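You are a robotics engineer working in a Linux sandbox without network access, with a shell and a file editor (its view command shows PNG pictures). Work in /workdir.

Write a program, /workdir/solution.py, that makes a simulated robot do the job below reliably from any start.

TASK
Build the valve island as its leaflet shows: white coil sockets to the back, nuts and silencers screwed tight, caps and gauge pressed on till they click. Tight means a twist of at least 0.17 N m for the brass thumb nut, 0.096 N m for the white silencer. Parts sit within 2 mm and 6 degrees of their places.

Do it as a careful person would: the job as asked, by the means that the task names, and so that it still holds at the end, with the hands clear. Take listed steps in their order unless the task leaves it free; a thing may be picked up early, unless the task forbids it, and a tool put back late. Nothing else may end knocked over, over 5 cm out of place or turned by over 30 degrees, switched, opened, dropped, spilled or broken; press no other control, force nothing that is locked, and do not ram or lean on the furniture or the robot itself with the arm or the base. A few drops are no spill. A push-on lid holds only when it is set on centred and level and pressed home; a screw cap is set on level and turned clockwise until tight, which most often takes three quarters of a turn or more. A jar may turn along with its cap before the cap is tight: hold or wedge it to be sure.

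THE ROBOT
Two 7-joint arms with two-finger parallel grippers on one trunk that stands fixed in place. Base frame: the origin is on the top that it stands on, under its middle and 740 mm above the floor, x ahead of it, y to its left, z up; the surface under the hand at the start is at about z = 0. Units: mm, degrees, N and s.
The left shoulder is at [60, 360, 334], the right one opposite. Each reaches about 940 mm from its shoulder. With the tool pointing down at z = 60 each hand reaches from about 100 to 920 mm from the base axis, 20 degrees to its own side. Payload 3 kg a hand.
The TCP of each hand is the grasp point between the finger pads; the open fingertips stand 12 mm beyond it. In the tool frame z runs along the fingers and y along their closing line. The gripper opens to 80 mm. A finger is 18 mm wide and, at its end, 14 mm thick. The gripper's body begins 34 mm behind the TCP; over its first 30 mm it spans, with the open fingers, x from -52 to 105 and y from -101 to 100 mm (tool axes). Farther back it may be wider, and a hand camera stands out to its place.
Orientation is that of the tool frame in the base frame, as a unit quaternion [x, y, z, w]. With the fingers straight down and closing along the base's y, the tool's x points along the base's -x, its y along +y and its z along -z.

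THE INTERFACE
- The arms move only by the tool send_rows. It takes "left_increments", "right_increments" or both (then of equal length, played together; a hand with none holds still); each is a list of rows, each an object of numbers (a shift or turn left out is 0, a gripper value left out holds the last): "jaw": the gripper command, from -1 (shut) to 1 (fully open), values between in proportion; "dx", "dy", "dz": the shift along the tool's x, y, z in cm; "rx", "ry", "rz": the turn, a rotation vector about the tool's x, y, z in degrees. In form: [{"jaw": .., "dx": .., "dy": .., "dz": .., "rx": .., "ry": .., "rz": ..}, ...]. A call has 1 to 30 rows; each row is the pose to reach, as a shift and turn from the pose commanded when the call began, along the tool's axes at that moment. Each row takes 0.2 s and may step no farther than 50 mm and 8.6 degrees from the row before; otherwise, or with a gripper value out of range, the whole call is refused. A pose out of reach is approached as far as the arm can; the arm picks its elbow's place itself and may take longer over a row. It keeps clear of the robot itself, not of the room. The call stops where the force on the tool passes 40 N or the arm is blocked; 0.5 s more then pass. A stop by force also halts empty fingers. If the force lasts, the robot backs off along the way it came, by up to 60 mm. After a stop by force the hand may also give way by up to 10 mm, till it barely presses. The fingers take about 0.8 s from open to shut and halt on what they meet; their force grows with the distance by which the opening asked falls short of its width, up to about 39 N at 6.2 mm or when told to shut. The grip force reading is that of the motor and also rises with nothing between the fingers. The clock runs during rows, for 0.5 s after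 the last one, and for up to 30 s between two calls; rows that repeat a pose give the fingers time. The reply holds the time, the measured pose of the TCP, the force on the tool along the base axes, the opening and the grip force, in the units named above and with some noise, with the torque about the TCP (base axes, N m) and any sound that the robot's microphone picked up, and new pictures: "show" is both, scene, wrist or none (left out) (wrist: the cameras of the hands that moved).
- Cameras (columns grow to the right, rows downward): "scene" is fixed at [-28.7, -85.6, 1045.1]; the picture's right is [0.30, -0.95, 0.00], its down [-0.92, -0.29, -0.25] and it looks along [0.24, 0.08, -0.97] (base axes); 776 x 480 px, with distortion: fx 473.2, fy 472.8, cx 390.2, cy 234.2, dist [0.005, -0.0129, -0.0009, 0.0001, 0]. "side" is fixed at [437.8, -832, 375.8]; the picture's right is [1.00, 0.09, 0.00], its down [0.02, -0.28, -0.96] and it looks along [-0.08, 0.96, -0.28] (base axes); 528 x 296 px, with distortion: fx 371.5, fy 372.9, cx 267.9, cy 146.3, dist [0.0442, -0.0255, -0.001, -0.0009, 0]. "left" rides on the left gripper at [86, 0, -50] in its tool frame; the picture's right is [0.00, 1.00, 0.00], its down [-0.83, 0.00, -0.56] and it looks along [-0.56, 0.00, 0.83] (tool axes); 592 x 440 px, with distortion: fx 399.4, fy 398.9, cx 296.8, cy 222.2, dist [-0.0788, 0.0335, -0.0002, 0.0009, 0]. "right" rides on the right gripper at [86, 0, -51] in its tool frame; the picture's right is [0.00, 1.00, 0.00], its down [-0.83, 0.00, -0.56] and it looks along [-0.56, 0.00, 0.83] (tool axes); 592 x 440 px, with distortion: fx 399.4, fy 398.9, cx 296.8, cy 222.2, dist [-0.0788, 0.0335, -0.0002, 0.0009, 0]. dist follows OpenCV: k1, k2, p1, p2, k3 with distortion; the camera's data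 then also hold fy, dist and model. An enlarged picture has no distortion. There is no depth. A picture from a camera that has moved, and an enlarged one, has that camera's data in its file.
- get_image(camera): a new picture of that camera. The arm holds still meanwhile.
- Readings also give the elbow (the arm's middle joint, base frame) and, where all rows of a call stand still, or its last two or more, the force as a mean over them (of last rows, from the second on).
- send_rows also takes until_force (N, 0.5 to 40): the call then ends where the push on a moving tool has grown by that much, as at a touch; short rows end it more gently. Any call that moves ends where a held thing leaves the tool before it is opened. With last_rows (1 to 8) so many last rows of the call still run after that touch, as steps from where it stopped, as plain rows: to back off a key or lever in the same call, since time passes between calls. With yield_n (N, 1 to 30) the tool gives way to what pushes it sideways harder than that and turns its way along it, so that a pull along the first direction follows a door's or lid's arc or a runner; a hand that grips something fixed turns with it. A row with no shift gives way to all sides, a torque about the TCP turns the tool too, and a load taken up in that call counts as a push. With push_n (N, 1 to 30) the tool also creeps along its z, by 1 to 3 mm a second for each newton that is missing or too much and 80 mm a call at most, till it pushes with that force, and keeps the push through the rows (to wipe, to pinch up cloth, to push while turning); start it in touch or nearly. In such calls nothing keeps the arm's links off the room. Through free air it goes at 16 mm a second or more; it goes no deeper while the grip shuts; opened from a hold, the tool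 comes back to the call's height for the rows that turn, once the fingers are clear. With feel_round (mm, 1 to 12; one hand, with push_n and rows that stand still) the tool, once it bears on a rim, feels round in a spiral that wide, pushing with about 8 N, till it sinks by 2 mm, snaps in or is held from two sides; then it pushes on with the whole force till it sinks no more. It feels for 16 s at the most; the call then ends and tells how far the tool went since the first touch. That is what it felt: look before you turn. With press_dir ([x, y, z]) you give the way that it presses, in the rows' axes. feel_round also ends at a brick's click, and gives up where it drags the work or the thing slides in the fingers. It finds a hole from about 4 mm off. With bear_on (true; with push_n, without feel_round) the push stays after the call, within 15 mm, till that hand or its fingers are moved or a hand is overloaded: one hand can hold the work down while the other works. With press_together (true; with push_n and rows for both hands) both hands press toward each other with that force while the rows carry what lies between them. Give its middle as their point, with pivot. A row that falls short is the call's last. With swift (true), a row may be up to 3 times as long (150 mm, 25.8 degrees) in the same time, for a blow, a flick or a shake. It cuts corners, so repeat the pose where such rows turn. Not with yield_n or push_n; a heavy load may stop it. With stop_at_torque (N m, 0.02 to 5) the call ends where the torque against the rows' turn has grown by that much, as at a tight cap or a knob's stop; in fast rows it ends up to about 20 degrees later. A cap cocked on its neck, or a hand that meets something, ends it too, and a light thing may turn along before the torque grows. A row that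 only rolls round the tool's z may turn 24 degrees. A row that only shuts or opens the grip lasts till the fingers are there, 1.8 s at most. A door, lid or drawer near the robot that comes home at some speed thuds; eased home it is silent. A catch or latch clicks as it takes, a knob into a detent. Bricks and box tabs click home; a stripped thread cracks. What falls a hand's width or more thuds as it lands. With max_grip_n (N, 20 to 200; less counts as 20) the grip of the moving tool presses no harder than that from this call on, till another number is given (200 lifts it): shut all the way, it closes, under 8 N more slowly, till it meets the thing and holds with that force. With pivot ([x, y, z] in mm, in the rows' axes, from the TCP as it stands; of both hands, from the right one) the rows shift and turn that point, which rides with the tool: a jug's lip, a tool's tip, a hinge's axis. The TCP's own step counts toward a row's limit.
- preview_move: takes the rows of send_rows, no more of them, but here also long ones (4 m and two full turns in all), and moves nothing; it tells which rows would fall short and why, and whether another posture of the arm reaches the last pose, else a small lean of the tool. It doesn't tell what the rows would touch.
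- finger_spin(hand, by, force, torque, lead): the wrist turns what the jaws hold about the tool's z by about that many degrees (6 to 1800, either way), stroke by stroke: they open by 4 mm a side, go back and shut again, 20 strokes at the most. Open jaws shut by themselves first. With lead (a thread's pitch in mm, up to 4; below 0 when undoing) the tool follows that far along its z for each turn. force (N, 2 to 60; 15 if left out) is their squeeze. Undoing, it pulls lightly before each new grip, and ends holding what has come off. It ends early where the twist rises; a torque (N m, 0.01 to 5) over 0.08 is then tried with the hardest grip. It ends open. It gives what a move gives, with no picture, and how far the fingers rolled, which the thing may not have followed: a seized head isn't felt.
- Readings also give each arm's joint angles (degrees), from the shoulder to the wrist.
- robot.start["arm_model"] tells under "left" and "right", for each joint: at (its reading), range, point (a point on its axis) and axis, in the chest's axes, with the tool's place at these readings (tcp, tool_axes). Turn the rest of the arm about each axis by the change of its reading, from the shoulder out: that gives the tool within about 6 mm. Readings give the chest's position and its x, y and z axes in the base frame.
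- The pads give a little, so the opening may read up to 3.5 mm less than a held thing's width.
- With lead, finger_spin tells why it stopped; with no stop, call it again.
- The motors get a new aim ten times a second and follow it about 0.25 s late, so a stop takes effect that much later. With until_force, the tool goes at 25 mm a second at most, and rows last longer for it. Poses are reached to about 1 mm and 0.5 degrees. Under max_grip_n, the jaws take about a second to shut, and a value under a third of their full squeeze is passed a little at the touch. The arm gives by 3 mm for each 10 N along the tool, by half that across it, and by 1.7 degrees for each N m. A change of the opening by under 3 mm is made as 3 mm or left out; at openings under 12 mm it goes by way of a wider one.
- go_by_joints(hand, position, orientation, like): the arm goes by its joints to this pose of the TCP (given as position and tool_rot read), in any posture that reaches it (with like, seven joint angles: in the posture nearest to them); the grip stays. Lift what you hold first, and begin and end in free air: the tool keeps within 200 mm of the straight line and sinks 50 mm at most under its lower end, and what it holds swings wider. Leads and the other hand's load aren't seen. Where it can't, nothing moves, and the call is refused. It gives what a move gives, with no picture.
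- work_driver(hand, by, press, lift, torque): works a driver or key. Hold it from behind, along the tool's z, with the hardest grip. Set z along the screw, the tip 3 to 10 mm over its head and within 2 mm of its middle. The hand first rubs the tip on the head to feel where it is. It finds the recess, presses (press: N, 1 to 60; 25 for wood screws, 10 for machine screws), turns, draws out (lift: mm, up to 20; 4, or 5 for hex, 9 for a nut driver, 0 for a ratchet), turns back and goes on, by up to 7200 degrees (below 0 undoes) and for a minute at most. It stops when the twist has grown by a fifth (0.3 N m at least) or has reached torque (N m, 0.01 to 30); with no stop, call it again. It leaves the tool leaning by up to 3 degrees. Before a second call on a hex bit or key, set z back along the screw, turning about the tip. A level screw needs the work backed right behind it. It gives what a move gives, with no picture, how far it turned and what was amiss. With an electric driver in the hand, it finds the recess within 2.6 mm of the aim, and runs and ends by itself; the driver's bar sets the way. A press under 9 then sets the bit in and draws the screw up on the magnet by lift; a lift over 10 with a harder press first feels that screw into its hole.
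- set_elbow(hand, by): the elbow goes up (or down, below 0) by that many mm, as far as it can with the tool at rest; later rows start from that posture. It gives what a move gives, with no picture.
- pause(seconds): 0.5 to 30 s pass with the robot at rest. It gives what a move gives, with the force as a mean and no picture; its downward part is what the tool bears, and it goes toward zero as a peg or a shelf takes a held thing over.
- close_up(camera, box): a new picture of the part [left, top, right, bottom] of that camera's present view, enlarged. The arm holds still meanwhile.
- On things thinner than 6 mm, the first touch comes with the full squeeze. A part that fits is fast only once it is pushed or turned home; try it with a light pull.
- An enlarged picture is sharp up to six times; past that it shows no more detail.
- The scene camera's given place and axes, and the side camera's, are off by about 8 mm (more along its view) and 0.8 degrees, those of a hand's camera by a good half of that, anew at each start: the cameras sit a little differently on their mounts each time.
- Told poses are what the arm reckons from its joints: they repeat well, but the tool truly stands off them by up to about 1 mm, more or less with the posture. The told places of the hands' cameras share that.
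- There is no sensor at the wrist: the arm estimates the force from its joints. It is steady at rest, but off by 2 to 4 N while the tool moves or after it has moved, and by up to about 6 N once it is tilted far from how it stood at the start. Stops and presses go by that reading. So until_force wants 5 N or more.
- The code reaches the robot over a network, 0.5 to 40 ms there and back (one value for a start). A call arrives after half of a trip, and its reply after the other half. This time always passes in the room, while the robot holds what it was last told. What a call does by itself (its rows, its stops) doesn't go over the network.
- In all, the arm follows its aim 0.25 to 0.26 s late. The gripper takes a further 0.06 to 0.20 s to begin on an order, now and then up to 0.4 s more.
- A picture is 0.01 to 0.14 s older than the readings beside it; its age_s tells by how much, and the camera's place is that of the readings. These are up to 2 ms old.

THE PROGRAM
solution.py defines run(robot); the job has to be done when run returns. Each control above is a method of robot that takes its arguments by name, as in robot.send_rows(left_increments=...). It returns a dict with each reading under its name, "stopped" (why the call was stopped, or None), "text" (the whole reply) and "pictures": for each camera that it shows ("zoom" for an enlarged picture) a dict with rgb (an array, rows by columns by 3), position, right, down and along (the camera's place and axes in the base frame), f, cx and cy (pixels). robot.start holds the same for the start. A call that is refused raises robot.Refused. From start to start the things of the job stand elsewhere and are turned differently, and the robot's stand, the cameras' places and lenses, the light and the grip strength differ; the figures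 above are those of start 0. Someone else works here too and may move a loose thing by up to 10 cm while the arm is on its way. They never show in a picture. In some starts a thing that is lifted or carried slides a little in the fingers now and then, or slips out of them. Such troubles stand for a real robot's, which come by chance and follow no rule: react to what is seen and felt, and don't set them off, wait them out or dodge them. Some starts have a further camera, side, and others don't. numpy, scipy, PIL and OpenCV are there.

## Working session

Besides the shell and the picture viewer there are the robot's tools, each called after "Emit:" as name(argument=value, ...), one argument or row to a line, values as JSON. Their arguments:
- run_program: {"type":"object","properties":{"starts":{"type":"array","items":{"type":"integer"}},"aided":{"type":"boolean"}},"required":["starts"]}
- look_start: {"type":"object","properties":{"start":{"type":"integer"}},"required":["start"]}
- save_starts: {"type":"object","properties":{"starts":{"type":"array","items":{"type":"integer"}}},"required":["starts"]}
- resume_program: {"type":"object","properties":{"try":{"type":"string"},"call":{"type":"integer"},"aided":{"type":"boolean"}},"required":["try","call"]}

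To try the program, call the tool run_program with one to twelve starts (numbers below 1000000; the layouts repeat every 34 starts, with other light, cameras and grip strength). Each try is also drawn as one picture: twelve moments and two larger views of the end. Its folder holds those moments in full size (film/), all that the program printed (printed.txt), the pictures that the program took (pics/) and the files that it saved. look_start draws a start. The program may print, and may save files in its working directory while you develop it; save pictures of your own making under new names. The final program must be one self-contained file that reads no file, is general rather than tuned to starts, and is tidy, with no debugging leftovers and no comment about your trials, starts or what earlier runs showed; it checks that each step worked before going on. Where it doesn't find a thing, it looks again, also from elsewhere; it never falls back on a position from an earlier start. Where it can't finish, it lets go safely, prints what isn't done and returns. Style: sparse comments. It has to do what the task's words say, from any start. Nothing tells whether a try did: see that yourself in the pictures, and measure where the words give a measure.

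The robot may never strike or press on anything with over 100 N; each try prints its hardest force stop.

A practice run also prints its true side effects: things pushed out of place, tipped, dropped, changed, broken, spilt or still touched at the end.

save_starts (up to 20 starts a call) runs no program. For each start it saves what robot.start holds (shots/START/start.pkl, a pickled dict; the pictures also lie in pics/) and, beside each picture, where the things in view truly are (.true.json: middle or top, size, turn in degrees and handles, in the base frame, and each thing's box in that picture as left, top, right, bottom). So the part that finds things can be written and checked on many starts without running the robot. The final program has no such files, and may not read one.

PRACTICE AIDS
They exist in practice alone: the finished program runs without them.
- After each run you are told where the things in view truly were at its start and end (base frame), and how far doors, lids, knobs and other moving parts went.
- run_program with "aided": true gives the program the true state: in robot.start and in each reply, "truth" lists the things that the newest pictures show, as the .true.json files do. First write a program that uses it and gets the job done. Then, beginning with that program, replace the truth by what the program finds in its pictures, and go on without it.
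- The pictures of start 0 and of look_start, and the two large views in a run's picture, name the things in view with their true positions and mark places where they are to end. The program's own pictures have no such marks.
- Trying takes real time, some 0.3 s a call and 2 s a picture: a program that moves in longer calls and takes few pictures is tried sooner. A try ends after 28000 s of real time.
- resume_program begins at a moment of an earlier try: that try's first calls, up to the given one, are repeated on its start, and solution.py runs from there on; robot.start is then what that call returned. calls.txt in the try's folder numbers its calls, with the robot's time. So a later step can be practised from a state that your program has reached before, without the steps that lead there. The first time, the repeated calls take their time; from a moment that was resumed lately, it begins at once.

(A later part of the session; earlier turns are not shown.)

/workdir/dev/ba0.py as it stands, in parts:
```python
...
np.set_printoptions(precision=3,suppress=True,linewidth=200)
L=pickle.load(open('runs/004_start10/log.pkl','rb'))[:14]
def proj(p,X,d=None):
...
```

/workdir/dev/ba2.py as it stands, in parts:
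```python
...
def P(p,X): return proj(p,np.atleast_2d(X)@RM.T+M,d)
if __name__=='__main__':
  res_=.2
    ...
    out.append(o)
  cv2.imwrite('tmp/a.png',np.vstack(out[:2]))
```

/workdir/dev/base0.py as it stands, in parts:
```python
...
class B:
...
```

```bash
cd /workdir; ls runs; for d in runs/00[5-9]*; do echo == $d; cat $d/printed.txt | cut -c1-260; done
```

```text
003_start10
004_start10
005_start10
005_start22
005_start44
005_start5
== runs/005_start10
11:56:08
left t 2.0 to [300. 560. 330.] err [-0.3 -0.1 -0.2] [-0.23 -0.23 -0.11] F [0.1, 0.7, 0.7] op 80.2 0.2 q [-15.8, -47.2, -21.9, 157.5, -16.9, 68.3, -24.9] 
fine [ 0.4 -1.   0.9] [ 0.01 -0.16  0.14] [37.6, 38.0, 20.9, 108.2, -21.4, 37.6, -28.5]
right t 11.7 to [395. 174.  26.] err [ 0.8 -0.6  0.3] [ 0.01 -0.16  0.14] F [-1.5, -1.0, 0.7] op 66.1 0.0 q [39.3, 43.5, 18.7, 106.2, -23.6, 33.9, -27.1] 
right jaw 0 -> 50.9 41.6 [-1.4, -1.1, 0.5] 
right t 15.1 to [395. 174.  56.] err [ 0.4 -0.5  0.9] [ 0.01 -0.16  0.14] F [-0.2, -0.9, -1.4] op 50.9 41.6 q [38.2, 39.8, 20.2, 107.6, -22.2, 36.4, -27.9] 
pic right seal held 13.9
fine [-0.2   0.35  0.8 ] [-0.08  0.08  0.16] [35.3, 21.0, 21.3, 141.7, -22.1, 20.1, -14.0]
pic right seal hover 1.1
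right t 25.8 to [293.    46.65  41.  ] err [0.2  0.25 0.9 ] [-0.08  0.08  0.16] F [0.0, -0.1, 0.3] op 50.9 41.7 q [37.3, 24.0, 18.7, 140.7, -24.7, 18.1, -12.1] 
["right joints allow a turn about the tool's z of: [190.0, -220.0]", 'chest position: [0.0, 0.0, 334.1]', 'chest axes: [[1.0, 0.0, 0.0], [0.0, 1.0, 0.0], [0.0, 0.0, 1.0]]']
   at [0.2  0.25 0.9 ] [0.3, -0.1, 0.2] [-0.08, -0.02, 0.07]
right jaw 60 -> 60.0 0.0 [0.4, 0.1, 0.2] 
right t 29.9 to [293.    46.65  88.7 ] err [-0.7  -0.25  0.5 ] [0.08 0.08 0.16] F [-0.8, -0.7, -1.7] op 60.0 0.1 q [32.2, 16.1, 25.4, 142.9, -17.2, 23.6, -17.6] 
pic right seal placed 1.0
fine [-0.5 -0.2  0.3] [ 0.09 -0.07 -0.1 ] [40.5, 11.9, 36.0, 153.0, -22.4, 18.5, -2.6]
right t 38.4 to [124.  47.  38.] err [ 0.2 -0.8 10.2] [ 0.09 -0.07 -0.1 ] F [-0.8, -0.4, 0.8] op 69.9 0.1 q [47.9, 18.8, 26.0, 150.8, -34.4, 14.5, 6.3] 
right jaw 0 -> 8.4 42.0 [-0.6, -0.6, 0.1] 
right t 41.5 to [124.  47.  68.] err [-0.2 -0.8 10.4] [ 0.09 -0.07 -0.1 ] F [-0.9, 0.2, -2.1] op 8.4 42.2 q [41.3, 12.9, 34.7, 152.8, -24.5, 17.9, -1.1] 
fine [1.   1.35 4.5 ] [0.16 0.32 0.08] [28.0, 17.2, 29.0, 142.3, -19.7, 23.8, -16.0]
pic right valve hover 1.9
right t 49.7 to [293.    46.65  69.2 ] err [ 1.9   1.75 19.1 ] [0.16 0.49 0.16] F [-1.1, -0.5, 4.1] op 8.4 41.5 q [27.9, 17.3, 29.1, 142.1, -19.5, 24.0, -16.3] stopped in row 3 (right hand): the force on the tool changed by as much as was asked; the commanded 
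['chest position: [0.0, 0.0, 334.1]', 'chest axes: [[1.0, 0.0, 0.0], [0.0, 1.0, 0.0], [0.0, 0.0, 1.0]]', "stopped in row 3 (right hand): the force on the tool changed by as much as was asked; the commanded pose now lies on the row's line, as far along as the t
   at [ 1.9   1.85 17.1 ] [-1.2, -0.7, 4.0] [0.02, -0.06, 0.09]
right jaw 60 -> 59.7 0.0 [-0.7, -0.3, 1.2] 
right t 54.5 to [293.    46.65 128.7 ] err [-0.1  -0.35 -0.7 ] [0. 0. 0.] F [-1.0, -0.6, -1.5] op 59.7 0.2 q [24.1, 10.1, 34.5, 143.5, -10.8, 28.7, -22.4] 
pic right valve placed 1.9
right t 59.5 to [ 378. -146.  105.] err [-0.4 -0.2 -0.2] [-0.11  0.   -0.11] F [-0.7, -0.5, 0.3] op 79.4 0.3 q [4.2, 1.8, 29.2, 159.3, -3.0, 19.1, 36.2] 
pic right sil 14.7
right t 62.4 to [ 378. -146.  105.] err [-0.8 -0.1 -0.5] [ 0.16 -0.    0.16] F [0.2, -0.1, -0.5] op 79.4 0.1 q [1.2, 1.9, 32.1, 159.4, -2.7, 18.8, -54.4] 
pic right sil 13.8
right t 67.9 to [ 478. -245.   80.] err [-1.  -0.4 -0.4] [ 0.   -0.11 -0.11] F [-0.1, -0.4, -0.1] op 79.4 0.1 q [-16.0, 14.0, 27.7, 149.3, -19.8, 19.2, 29.9] 
pic right gauge 0.9
right t 69.5 to [ 478. -245.   80.] err [-1.1 -0.7 -0.5] [ 0.03 -0.11  0.02] F [-1.3, -1.4, -0.5] op 79.4 0.0 q [-22.6, 15.0, 33.3, 148.9, -24.4, 20.0, -2.1] 
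pic right gauge 15.5
pic scene end 1.7
11:58:11
== runs/005_start22
11:56:17
right t 4.0 to [ 368.08 -250.    431.18] err [0.02 0.5  0.42] [-0.2  -0.2   0.16] F [-1.4, -0.1, -1.0] op 79.9 0.0 q [28.4, -26.9, -10.5, 128.4, 3.1, 100.8, 19.9] 
pic right survey 13.9
right t 7.1 to [  78.79 -223.35  408.22] err [ 0.71 -0.35 -0.22] [-0.15 -0.05 -0.02] F [0.6, -1.3, 0.6] op 79.9 0.3 q [55.6, -78.0, 10.8, 157.5, 10.6, 109.3, -0.2] 
pic right survey 14.9
left t 10.6 to [368.08 400.   431.18] err [-0.08  0.1   0.22] [0.   0.03 0.  ] F [-0.4, 0.7, 0.9] op 79.9 0.1 q [-16.5, -29.0, 8.6, 130.0, 0.2, 102.5, -9.7] 
pic left survey 17.9
left t 14.2 to [  7.57 600.   408.22] err [ 0.03 -0.3  -0.22] [ 0.01 -0.04  0.11] F [0.8, 1.0, -0.1] op 79.9 0.1 q [-33.1, -79.6, -32.6, 150.8, -40.4, 110.1, -50.9] 
pic left survey 13.8
pic scene end 1.5
11:57:28
== runs/005_start44
11:56:11
left t 2.7 to [300. 560. 330.] err [0.3 0.3 0.4] [0. 0. 0.] F [-0.4, -0.2, 0.4] op 80.0 0.0 q [-18.3, -46.4, -19.6, 157.5, -15.2, 67.8, -26.3] 
pic side hand0 0.8
pic side hand0z 13.6
right t 7.8 to [ 400. -400.  250.] err [0.2 0.2 0.1] [ 0.    0.16 -0.16] F [0.2, 2.0, -1.4] op 24.0 0.0 q [13.5, -32.2, -21.5, 161.2, -14.8, 50.3, -85.2] 
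pic side hand90 1.3
pic side hand90z 13.9
pic side pillar 13.0
pic side leaflet 0.9
pic side holder 0.6
pic side gauge 0.7
fine [ 0.  -0.5 -0.2] [0.21 0.15 0.08] [78.2, -4.4, -80.6, 173.8, -30.7, 8.2, -97.0]
right t 14.4 to [ 344. -322.   28.] err [ 0.  -0.5 44.8] [0.21 0.15 0.08] F [-0.3, 1.9, -0.7] op 55.2 0.1 q [78.2, -4.4, -80.6, 173.8, -30.7, 8.2, -97.0] 
right jaw 0 -> 0.0 21.4 [-0.3, 1.9, -0.7] 
right t 17.6 to [ 344. -322.   58.] err [ 0.2 -0.3 45. ] [0.21 0.15 0.08] F [0.6, 2.8, -1.8] op 0.0 20.5 q [57.3, -18.4, -65.4, 172.9, -48.8, 22.2, -85.4] 
right t 22.2 to [ 400. -500.  300.] err [-0.3 -0.8 44.9] [-0.08  0.24  0.  ] F [1.2, 2.0, -1.4] op 0.0 20.7 q [33.5, -49.9, -47.1, 146.1, -35.4, 76.1, -81.4] 
pic side solenoid coil side 0.7
pic right solenoid coil 15.3
right t 24.4 to [ 400. -500.  300.] err [ 0.   0.2 45.2] [-0.05 -0.1   0.15] F [1.7, -0.8, -3.5] op 0.0 20.6 q [25.9, -33.3, -19.7, 156.1, -69.4, 85.6, -53.1] 
pic side solenoid coil under 1.5
right t 26.5 to [ 400. -400.  250.] err [ 0.  -0.2 45.1] [-0.24  0.08 -0.08] F [0.9, 1.1, -0.2] op 0.0 20.5 q [37.5, -46.1, -42.2, 155.7, -32.3, 65.8, -70.0] 
right t 29.7 to [ 344. -322.   38.] err [ 0.2 -0.3 45.1] [-0.05 -0.1  -0.03] F [0.3, 0.7, -1.5] op 0.0 21.4 q [65.3, -9.0, -70.9, 173.1, -41.8, 13.0, -89.3] 
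right t 31.2 to [ 344.  -322.    28.3] err [ 0.  -0.5 44.9] [-0.05 -0.1  -0.03] F [0.5, 0.7, -0.4] op 0.0 20.7 q [75.5, -4.0, -77.6, 173.9, -30.5, 8.0, -96.8] 
right jaw 55 -> 55.4 0.1 [0.4, 0.8, -0.5] 
fine [ 49.4  -1.7 155.6] [-0.24 -0.12 66.08] [-44.6, -91.2, 65.2, 173.9, 65.6, 93.5, -105.2]
right t 40.7 to [ 250. -320.   14.] err [ 49.4  -1.7 200.6] [-0.24 -0.12 66.08] F [2.0, 2.5, -1.0] op 45.4 0.0 q [-44.6, -91.2, 65.2, 173.9, 65.6, 93.5, -105.2] 
right jaw 0 -> 0.0 18.3 [2.0, 2.4, -1.0] 
right t 43.5 to [ 250. -320.   44.] err [ 49.4  -1.5 200.9] [-0.24 -0.12 66.08] F [0.6, 1.6, -1.9] op 0.0 18.4 q [-42.7, -85.9, 56.0, 172.1, 55.9, 90.1, -102.2] 
right t 49.9 to [ 400. -500.  300.] err [124.9 242.8 200.5] [ 0.    0.17 65.99] F [-0.3, 2.3, -1.1] op 0.0 18.6 q [-52.9, -27.4, 51.2, 109.2, 20.9, 89.0, -161.4] 
pic side brass thumb nut side 1.1
pic right brass thumb nut 13.6
right t 52.0 to [ 400. -500.  300.] err [124.7 242.6 200.2] [ 0.16 -0.   65.79] F [0.9, 0.6, -3.1] op 0.0 18.9 q [-43.9, -61.4, 55.4, 147.2, 31.5, 23.4, -162.3] 
pic side brass thumb nut under 0.7
right t 54.3 to [ 400. -400.  250.] err [ 33.4 182.9 200.8] [-0.17  0.17 65.99] F [1.1, 1.8, -0.8] op 0.0 18.6 q [-37.3, -43.3, 42.5, 128.3, 27.5, 87.0, -161.2] 
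right t 58.8 to [ 250. -320.   24.] err [ 49.3  -1.3 201. ] [ 0.12 -0.12 66.01] F [0.8, 1.4, -0.5] op 0.0 19.0 q [-41.0, -83.9, 59.5, 173.8, 59.2, 87.1, -101.6] 
right t 60.3 to [ 250.  -320.    14.3] err [ 49.6  -1.3 200.7] [-0.12  0.12 66.01] F [1.0, 1.3, 0.5] op 0.0 18.7 q [-44.4, -90.2, 64.9, 173.7, 64.9, 92.9, -104.8] 
right jaw 45 -> 45.6 0.0 [1.0, 1.3, 0.5] 
fine [  2.8 -20.3 198. ] [-0.12  0.12 66.01] [-35.4, -98.5, 53.1, 173.9, 53.9, 102.1, -96.4]
right t 68.0 to [ 259. -273.   14.] err [  4.1 -19.9 240.4] [ 0.24  0.61 66.01] F [0.0, 1.7, -0.7] op 35.6 0.1 q [-36.2, -98.7, 54.3, 173.7, 54.8, 102.8, -97.0] 
right jaw 0 -> 0.0 18.3 [0.0, 1.7, -0.7] 
right t 70.9 to [ 259. -273.   44.] err [  3.7 -20.3 240.1] [ 0.24  0.61 66.01] F [0.4, 1.6, -1.2] op 0.0 18.1 q [-34.3, -92.3, 45.9, 171.0, 46.2, 99.0, -93.7] 
right t 77.2 to [ 400. -500.  300.] err [129.8 244.3 237.8] [-0.09  0.6  66.21] F [0.0, 1.0, -1.8] op 0.0 18.5 q [-49.9, -21.9, 49.8, 101.5, 16.2, 93.5, -157.6] 
pic side yellow coil cap side 0.6
pic right yellow coil cap 1.0
right t 79.4 to [ 400. -500.  300.] err [129.9 244.3 237.9] [ 0.2   0.57 65.73] F [1.2, 1.3, -2.8] op 0.0 18.7 q [-43.1, -58.4, 50.8, 142.4, 23.1, 27.0, -159.0] 
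pic side yellow coil cap under 1.2
right t 81.5 to [ 400. -400.  250.] err [ 38.  184.2 239. ] [ 0.09  0.6  66.1 ] F [-1.0, 2.1, -0.7] op 0.0 18.6 q [-35.6, -39.4, 40.0, 121.7, 23.8, 91.0, -158.5] 
right t 86.0 to [ 259. -273.   24.] err [  3.7 -20.4 240.4] [ 0.24  0.61 65.92] F [0.4, 1.9, -0.7] op 0.0 18.9 q [-30.2, -90.5, 48.2, 173.7, 48.1, 95.2, -91.5] 
right t 87.5 to [ 259.  -273.    14.3] err [  4.  -19.8 240.2] [ 0.24  0.36 65.92] F [0.7, 1.4, -0.3] op 0.0 19.3 q [-35.9, -98.3, 54.0, 173.8, 54.7, 102.3, -96.8] 
right jaw 35 -> 35.0 0.0 [0.7, 1.5, -0.3] 
fine [-279.5  342.3   -2.5] [-0.14  0.59 66.1 ] [-43.3, -87.0, 103.3, 53.0, 79.9, 81.7, -81.3]
right t 103.9 to [124.  47.  38.] err [-279.   343.    34.8] [ 0.3   0.54 65.99] F [-0.1, 1.3, -0.9] op 70.0 0.2 q [-43.4, -87.5, 103.8, 53.1, 80.2, 80.7, -81.3] 
right jaw 0 -> 0.0 21.0 [0.4, 1.1, -0.8] 
right t 106.9 to [124.  47.  68.] err [-278.6  342.8   34.5] [ 0.3   0.54 65.99] F [-0.6, 1.3, -2.3] op 0.0 21.0 q [-42.7, -85.1, 102.8, 54.2, 79.1, 82.8, -81.7] 
right t 109.7 to [ 400. -500.  300.] err [-554.8  889.8 -127.8] [ 0.35  0.52 75.99] F [1.6, 1.2, -1.7] op 0.0 21.0 q [-42.7, -79.9, 100.5, 53.8, 76.3, 87.8, -81.2] 
pic side green valve side 0.6
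pic right green valve 12.3
right t 110.5 to [ 400. -500.  300.] err [-554.3  890.  -127.7] [50.03 39.28 68.58] F [1.9, 1.0, -1.3] op 0.0 20.5 q [-43.2, -80.2, 100.2, 52.5, 75.5, 88.3, -80.5] 
pic side green valve under 0.6
right t 111.2 to [ 400. -400.  250.] err [-555.7  790.4  -76.2] [ 0.35  0.52 75.99] F [1.4, 2.8, -1.7] op 0.0 21.1 q [-42.9, -79.8, 100.5, 53.3, 76.2, 87.9, -81.0] 
right t 115.3 to [124.  47.  48.] err [-494.3  272.7   11.8] [ 0.56  0.48 70.24] F [1.0, 0.7, 0.8] op 0.0 21.5 q [-41.8, -95.7, 89.5, 26.6, 93.6, 84.6, -58.9] 
right t 117.0 to [124.   47.   38.3] err [-494.2  271.1   11.4] [ 0.56  0.48 70.24] F [1.2, 1.5, -0.9] op 0.0 20.8 q [-41.1, -96.3, 90.4, 27.7, 93.2, 83.8, -59.3] 
right jaw 70 -> 69.6 0.0 [1.2, 1.5, -0.9] 
11:58:56
== runs/005_start5
11:53:45
right t 3.8 to [ 368.08 -250.    431.18] err [-0.08  0.    0.02] [-0.11  0.14  0.02] F [1.8, 1.5, -0.8] op 79.9 0.0 q [17.9, -26.2, -2.0, 128.2, 5.7, 101.3, 16.1] 
pic right survey 70.6
right t 7.1 to [  78.79 -223.35  408.22] err [-0.19 -0.75 -0.92] [ 0.22 -0.24 -0.08] F [1.5, 1.2, 0.6] op 79.9 0.1 q [47.7, -80.1, 14.5, 157.3, 13.4, 110.8, -6.9] 
pic right survey 42.8
left t 10.9 to [368.08 400.   431.18] err [ 0.52 -0.1  -0.18] [-0.18 -0.09  0.27] F [1.6, 0.8, 0.7] op 79.9 0.1 q [-4.0, -28.5, -1.4, 130.0, -2.6, 102.5, -4.9] 
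pic left survey 22.4
left t 14.7 to [  7.57 600.   408.22] err [ 0.13 -0.4  -0.12] [ 0.1   0.08 -0.24] F [0.4, 1.8, 0.6] op 79.9 0.1 q [-22.9, -85.9, -34.3, 149.6, -43.9, 117.6, -43.7] 
pic left survey 13.7
pic scene end 1.4
11:56:25
```

```bash
cd /workdir
cat > dev/sheet.py <<'EOF'
import pickle,sys,cv2,numpy as np
def sheet(ims,out='tmp/a.png',cols=3,w=592,h=440,labels=None):
    L=[]
    for i,im in enumerate(ims):
        s=min(w/im.shape[1],h/im.shape[0]);im=cv2.resize(im,None,fx=s,fy=s,interpolation=cv2.INTER_CUBIC if s>1 else cv2.INTER_AREA)
        c=np.zeros((h,w,3),np.uint8);c[:im.shape[0],:im.shape[1]]=im[:h,:w]
        if labels: cv2.putText(c,str(labels[i]),(5,16),0,.55,(255,0,255),2)
        L.append(c)
    while len(L)%cols:L.append(L[0]*0)
    cv2.imwrite(out,np.vstack([np.hstack(L[i:i+cols]) for i in range(0,len(L),cols)])[:,:,::-1])
if __name__=='__main__':
    L=pickle.load(open(sys.argv[1]+'/log.pkl','rb'));idx=eval(sys.argv[2]) if len(sys.argv)>2 else range(len(L))
    kw=eval('dict(%s)'%(sys.argv[3] if len(sys.argv)>3 else ''))
    sheet([L[i]['rgb'] for i in idx],labels=[f"{i} {L[i]['tag']}" for i in idx],**kw)
EOF
python3 dev/sheet.py runs/005_start44 "range(8)" "cols=2,w=792,h=444"; python3 dev/sheet.py runs/005_start10 "range(9)" "out='tmp/b.png'"
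```

```text
(no output)
```

View /workdir/tmp/a.png

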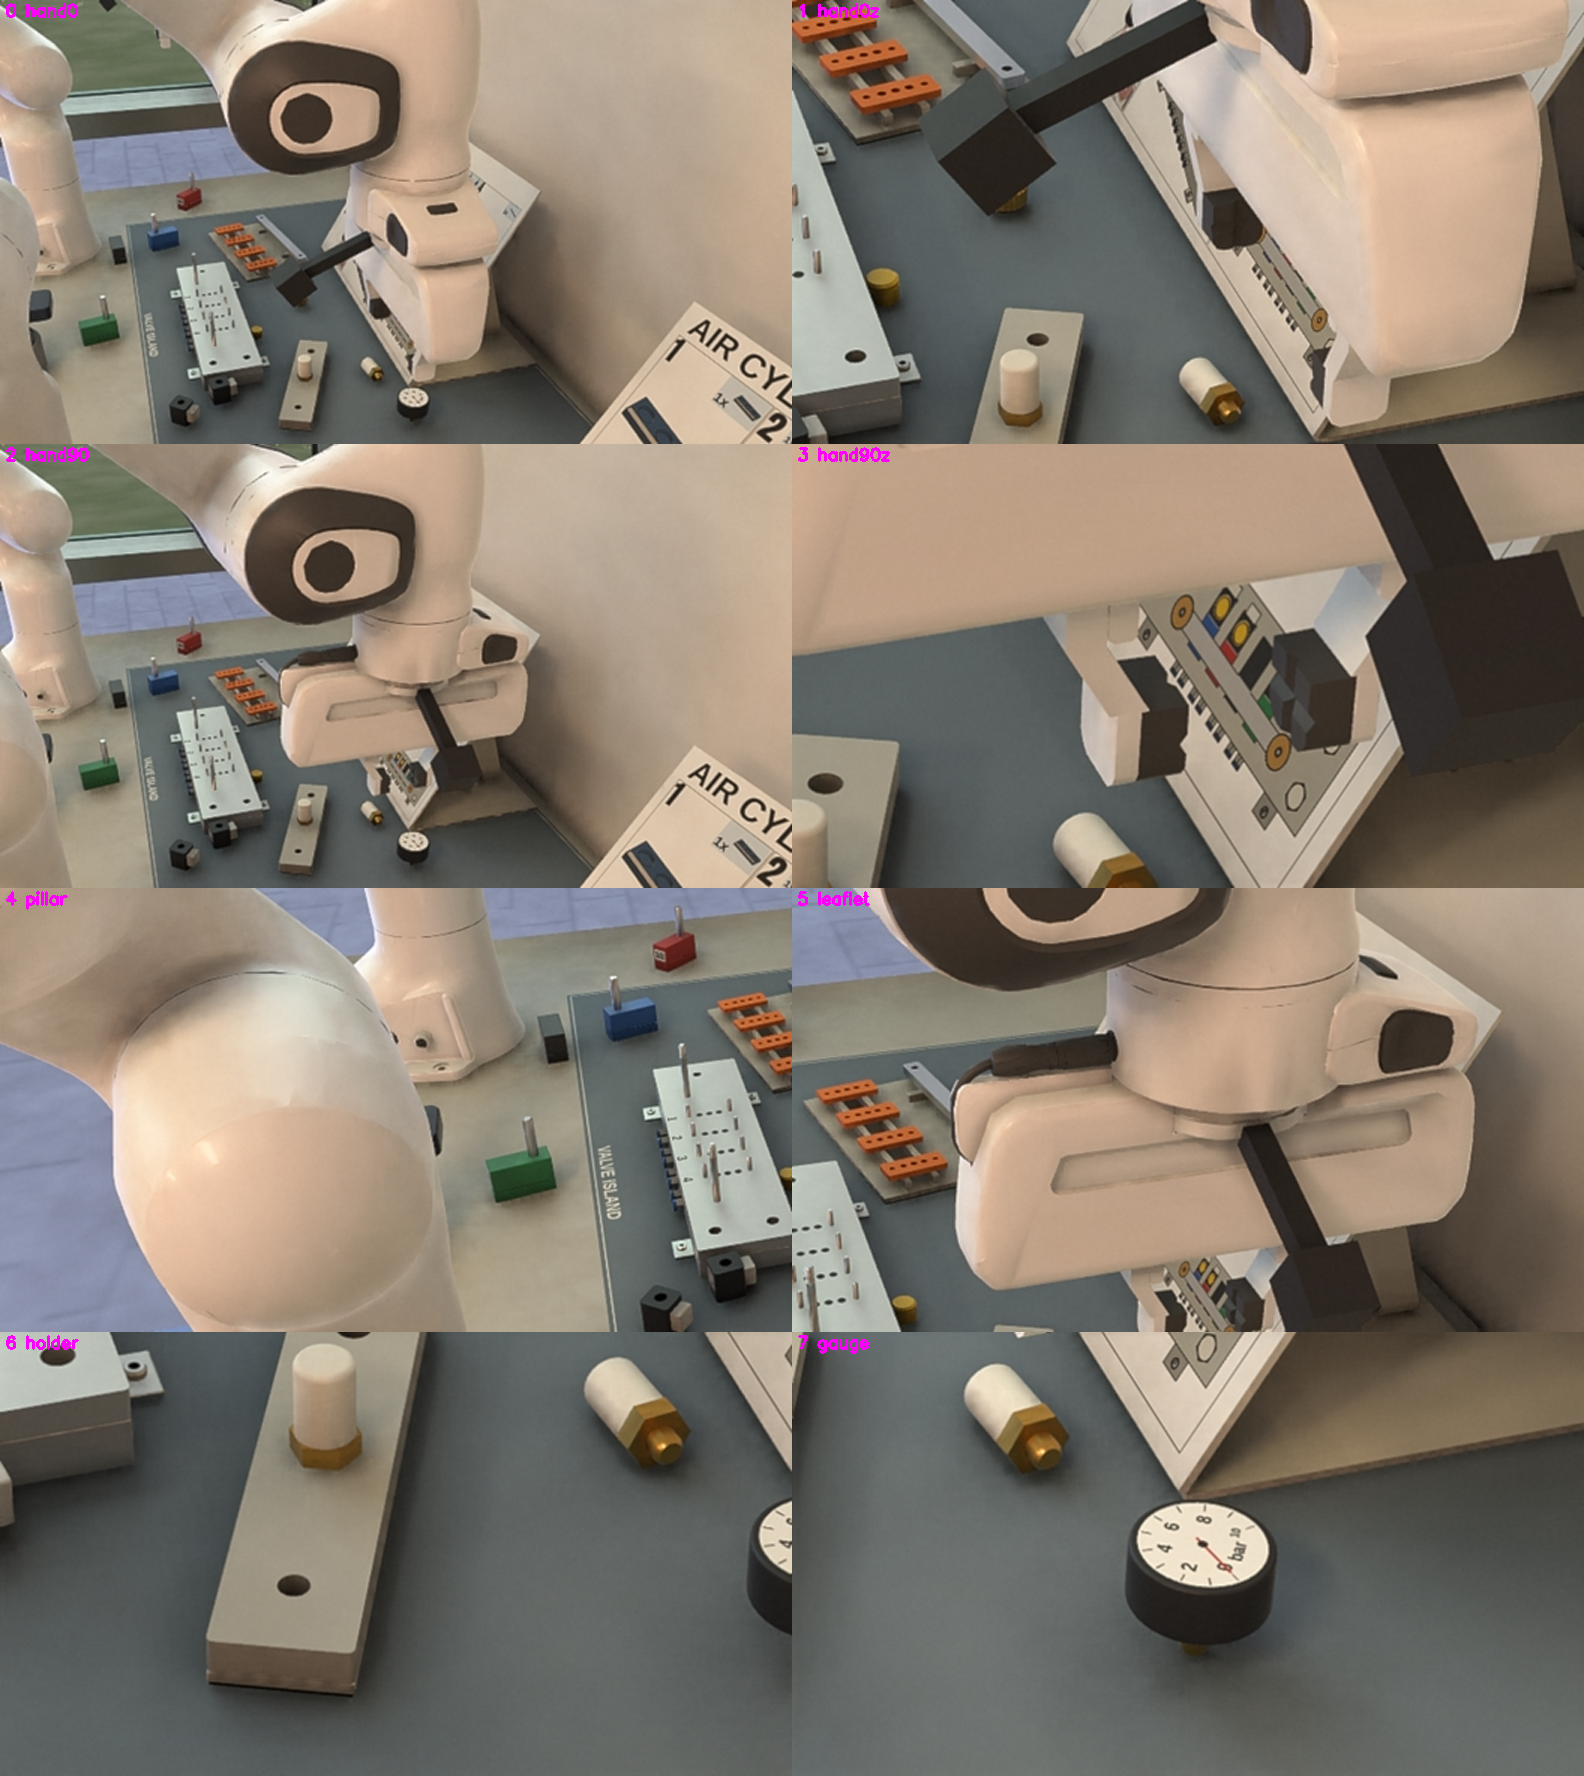

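View /workdir/tmp/b.png

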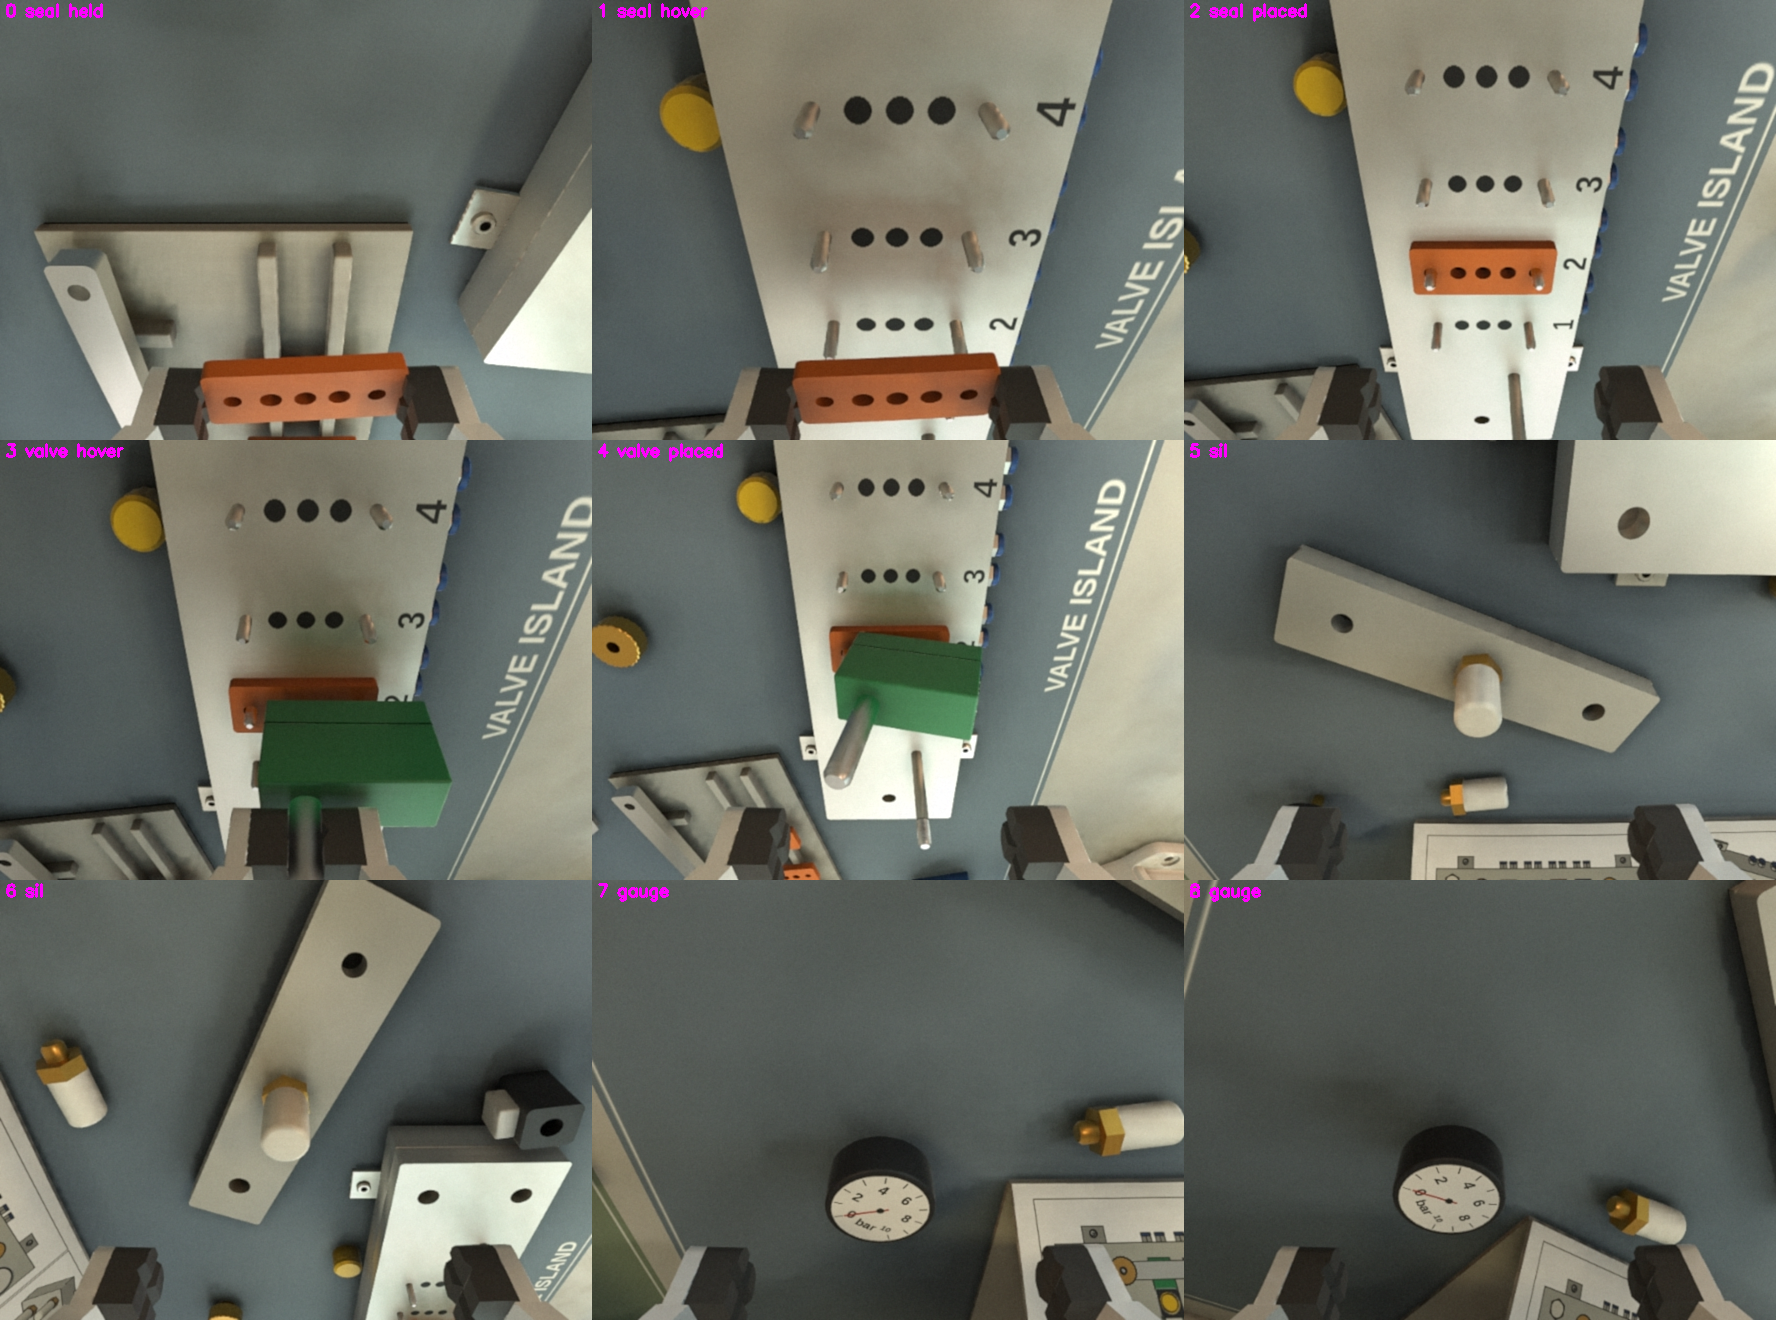

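```bash
cd /workdir
python3 - <<'EOF'
import sys;sys.path.insert(0,'dev')
from sheet import *
A=pickle.load(open('runs/005_start22/log.pkl','rb'));B=pickle.load(open('runs/005_start5/log.pkl','rb'))
sheet([A[0]['rgb'],A[1]['rgb'],A[2]['rgb'],A[3]['rgb'],B[1]['rgb'],B[3]['rgb']])
EOF
```

```text
(no output)
```

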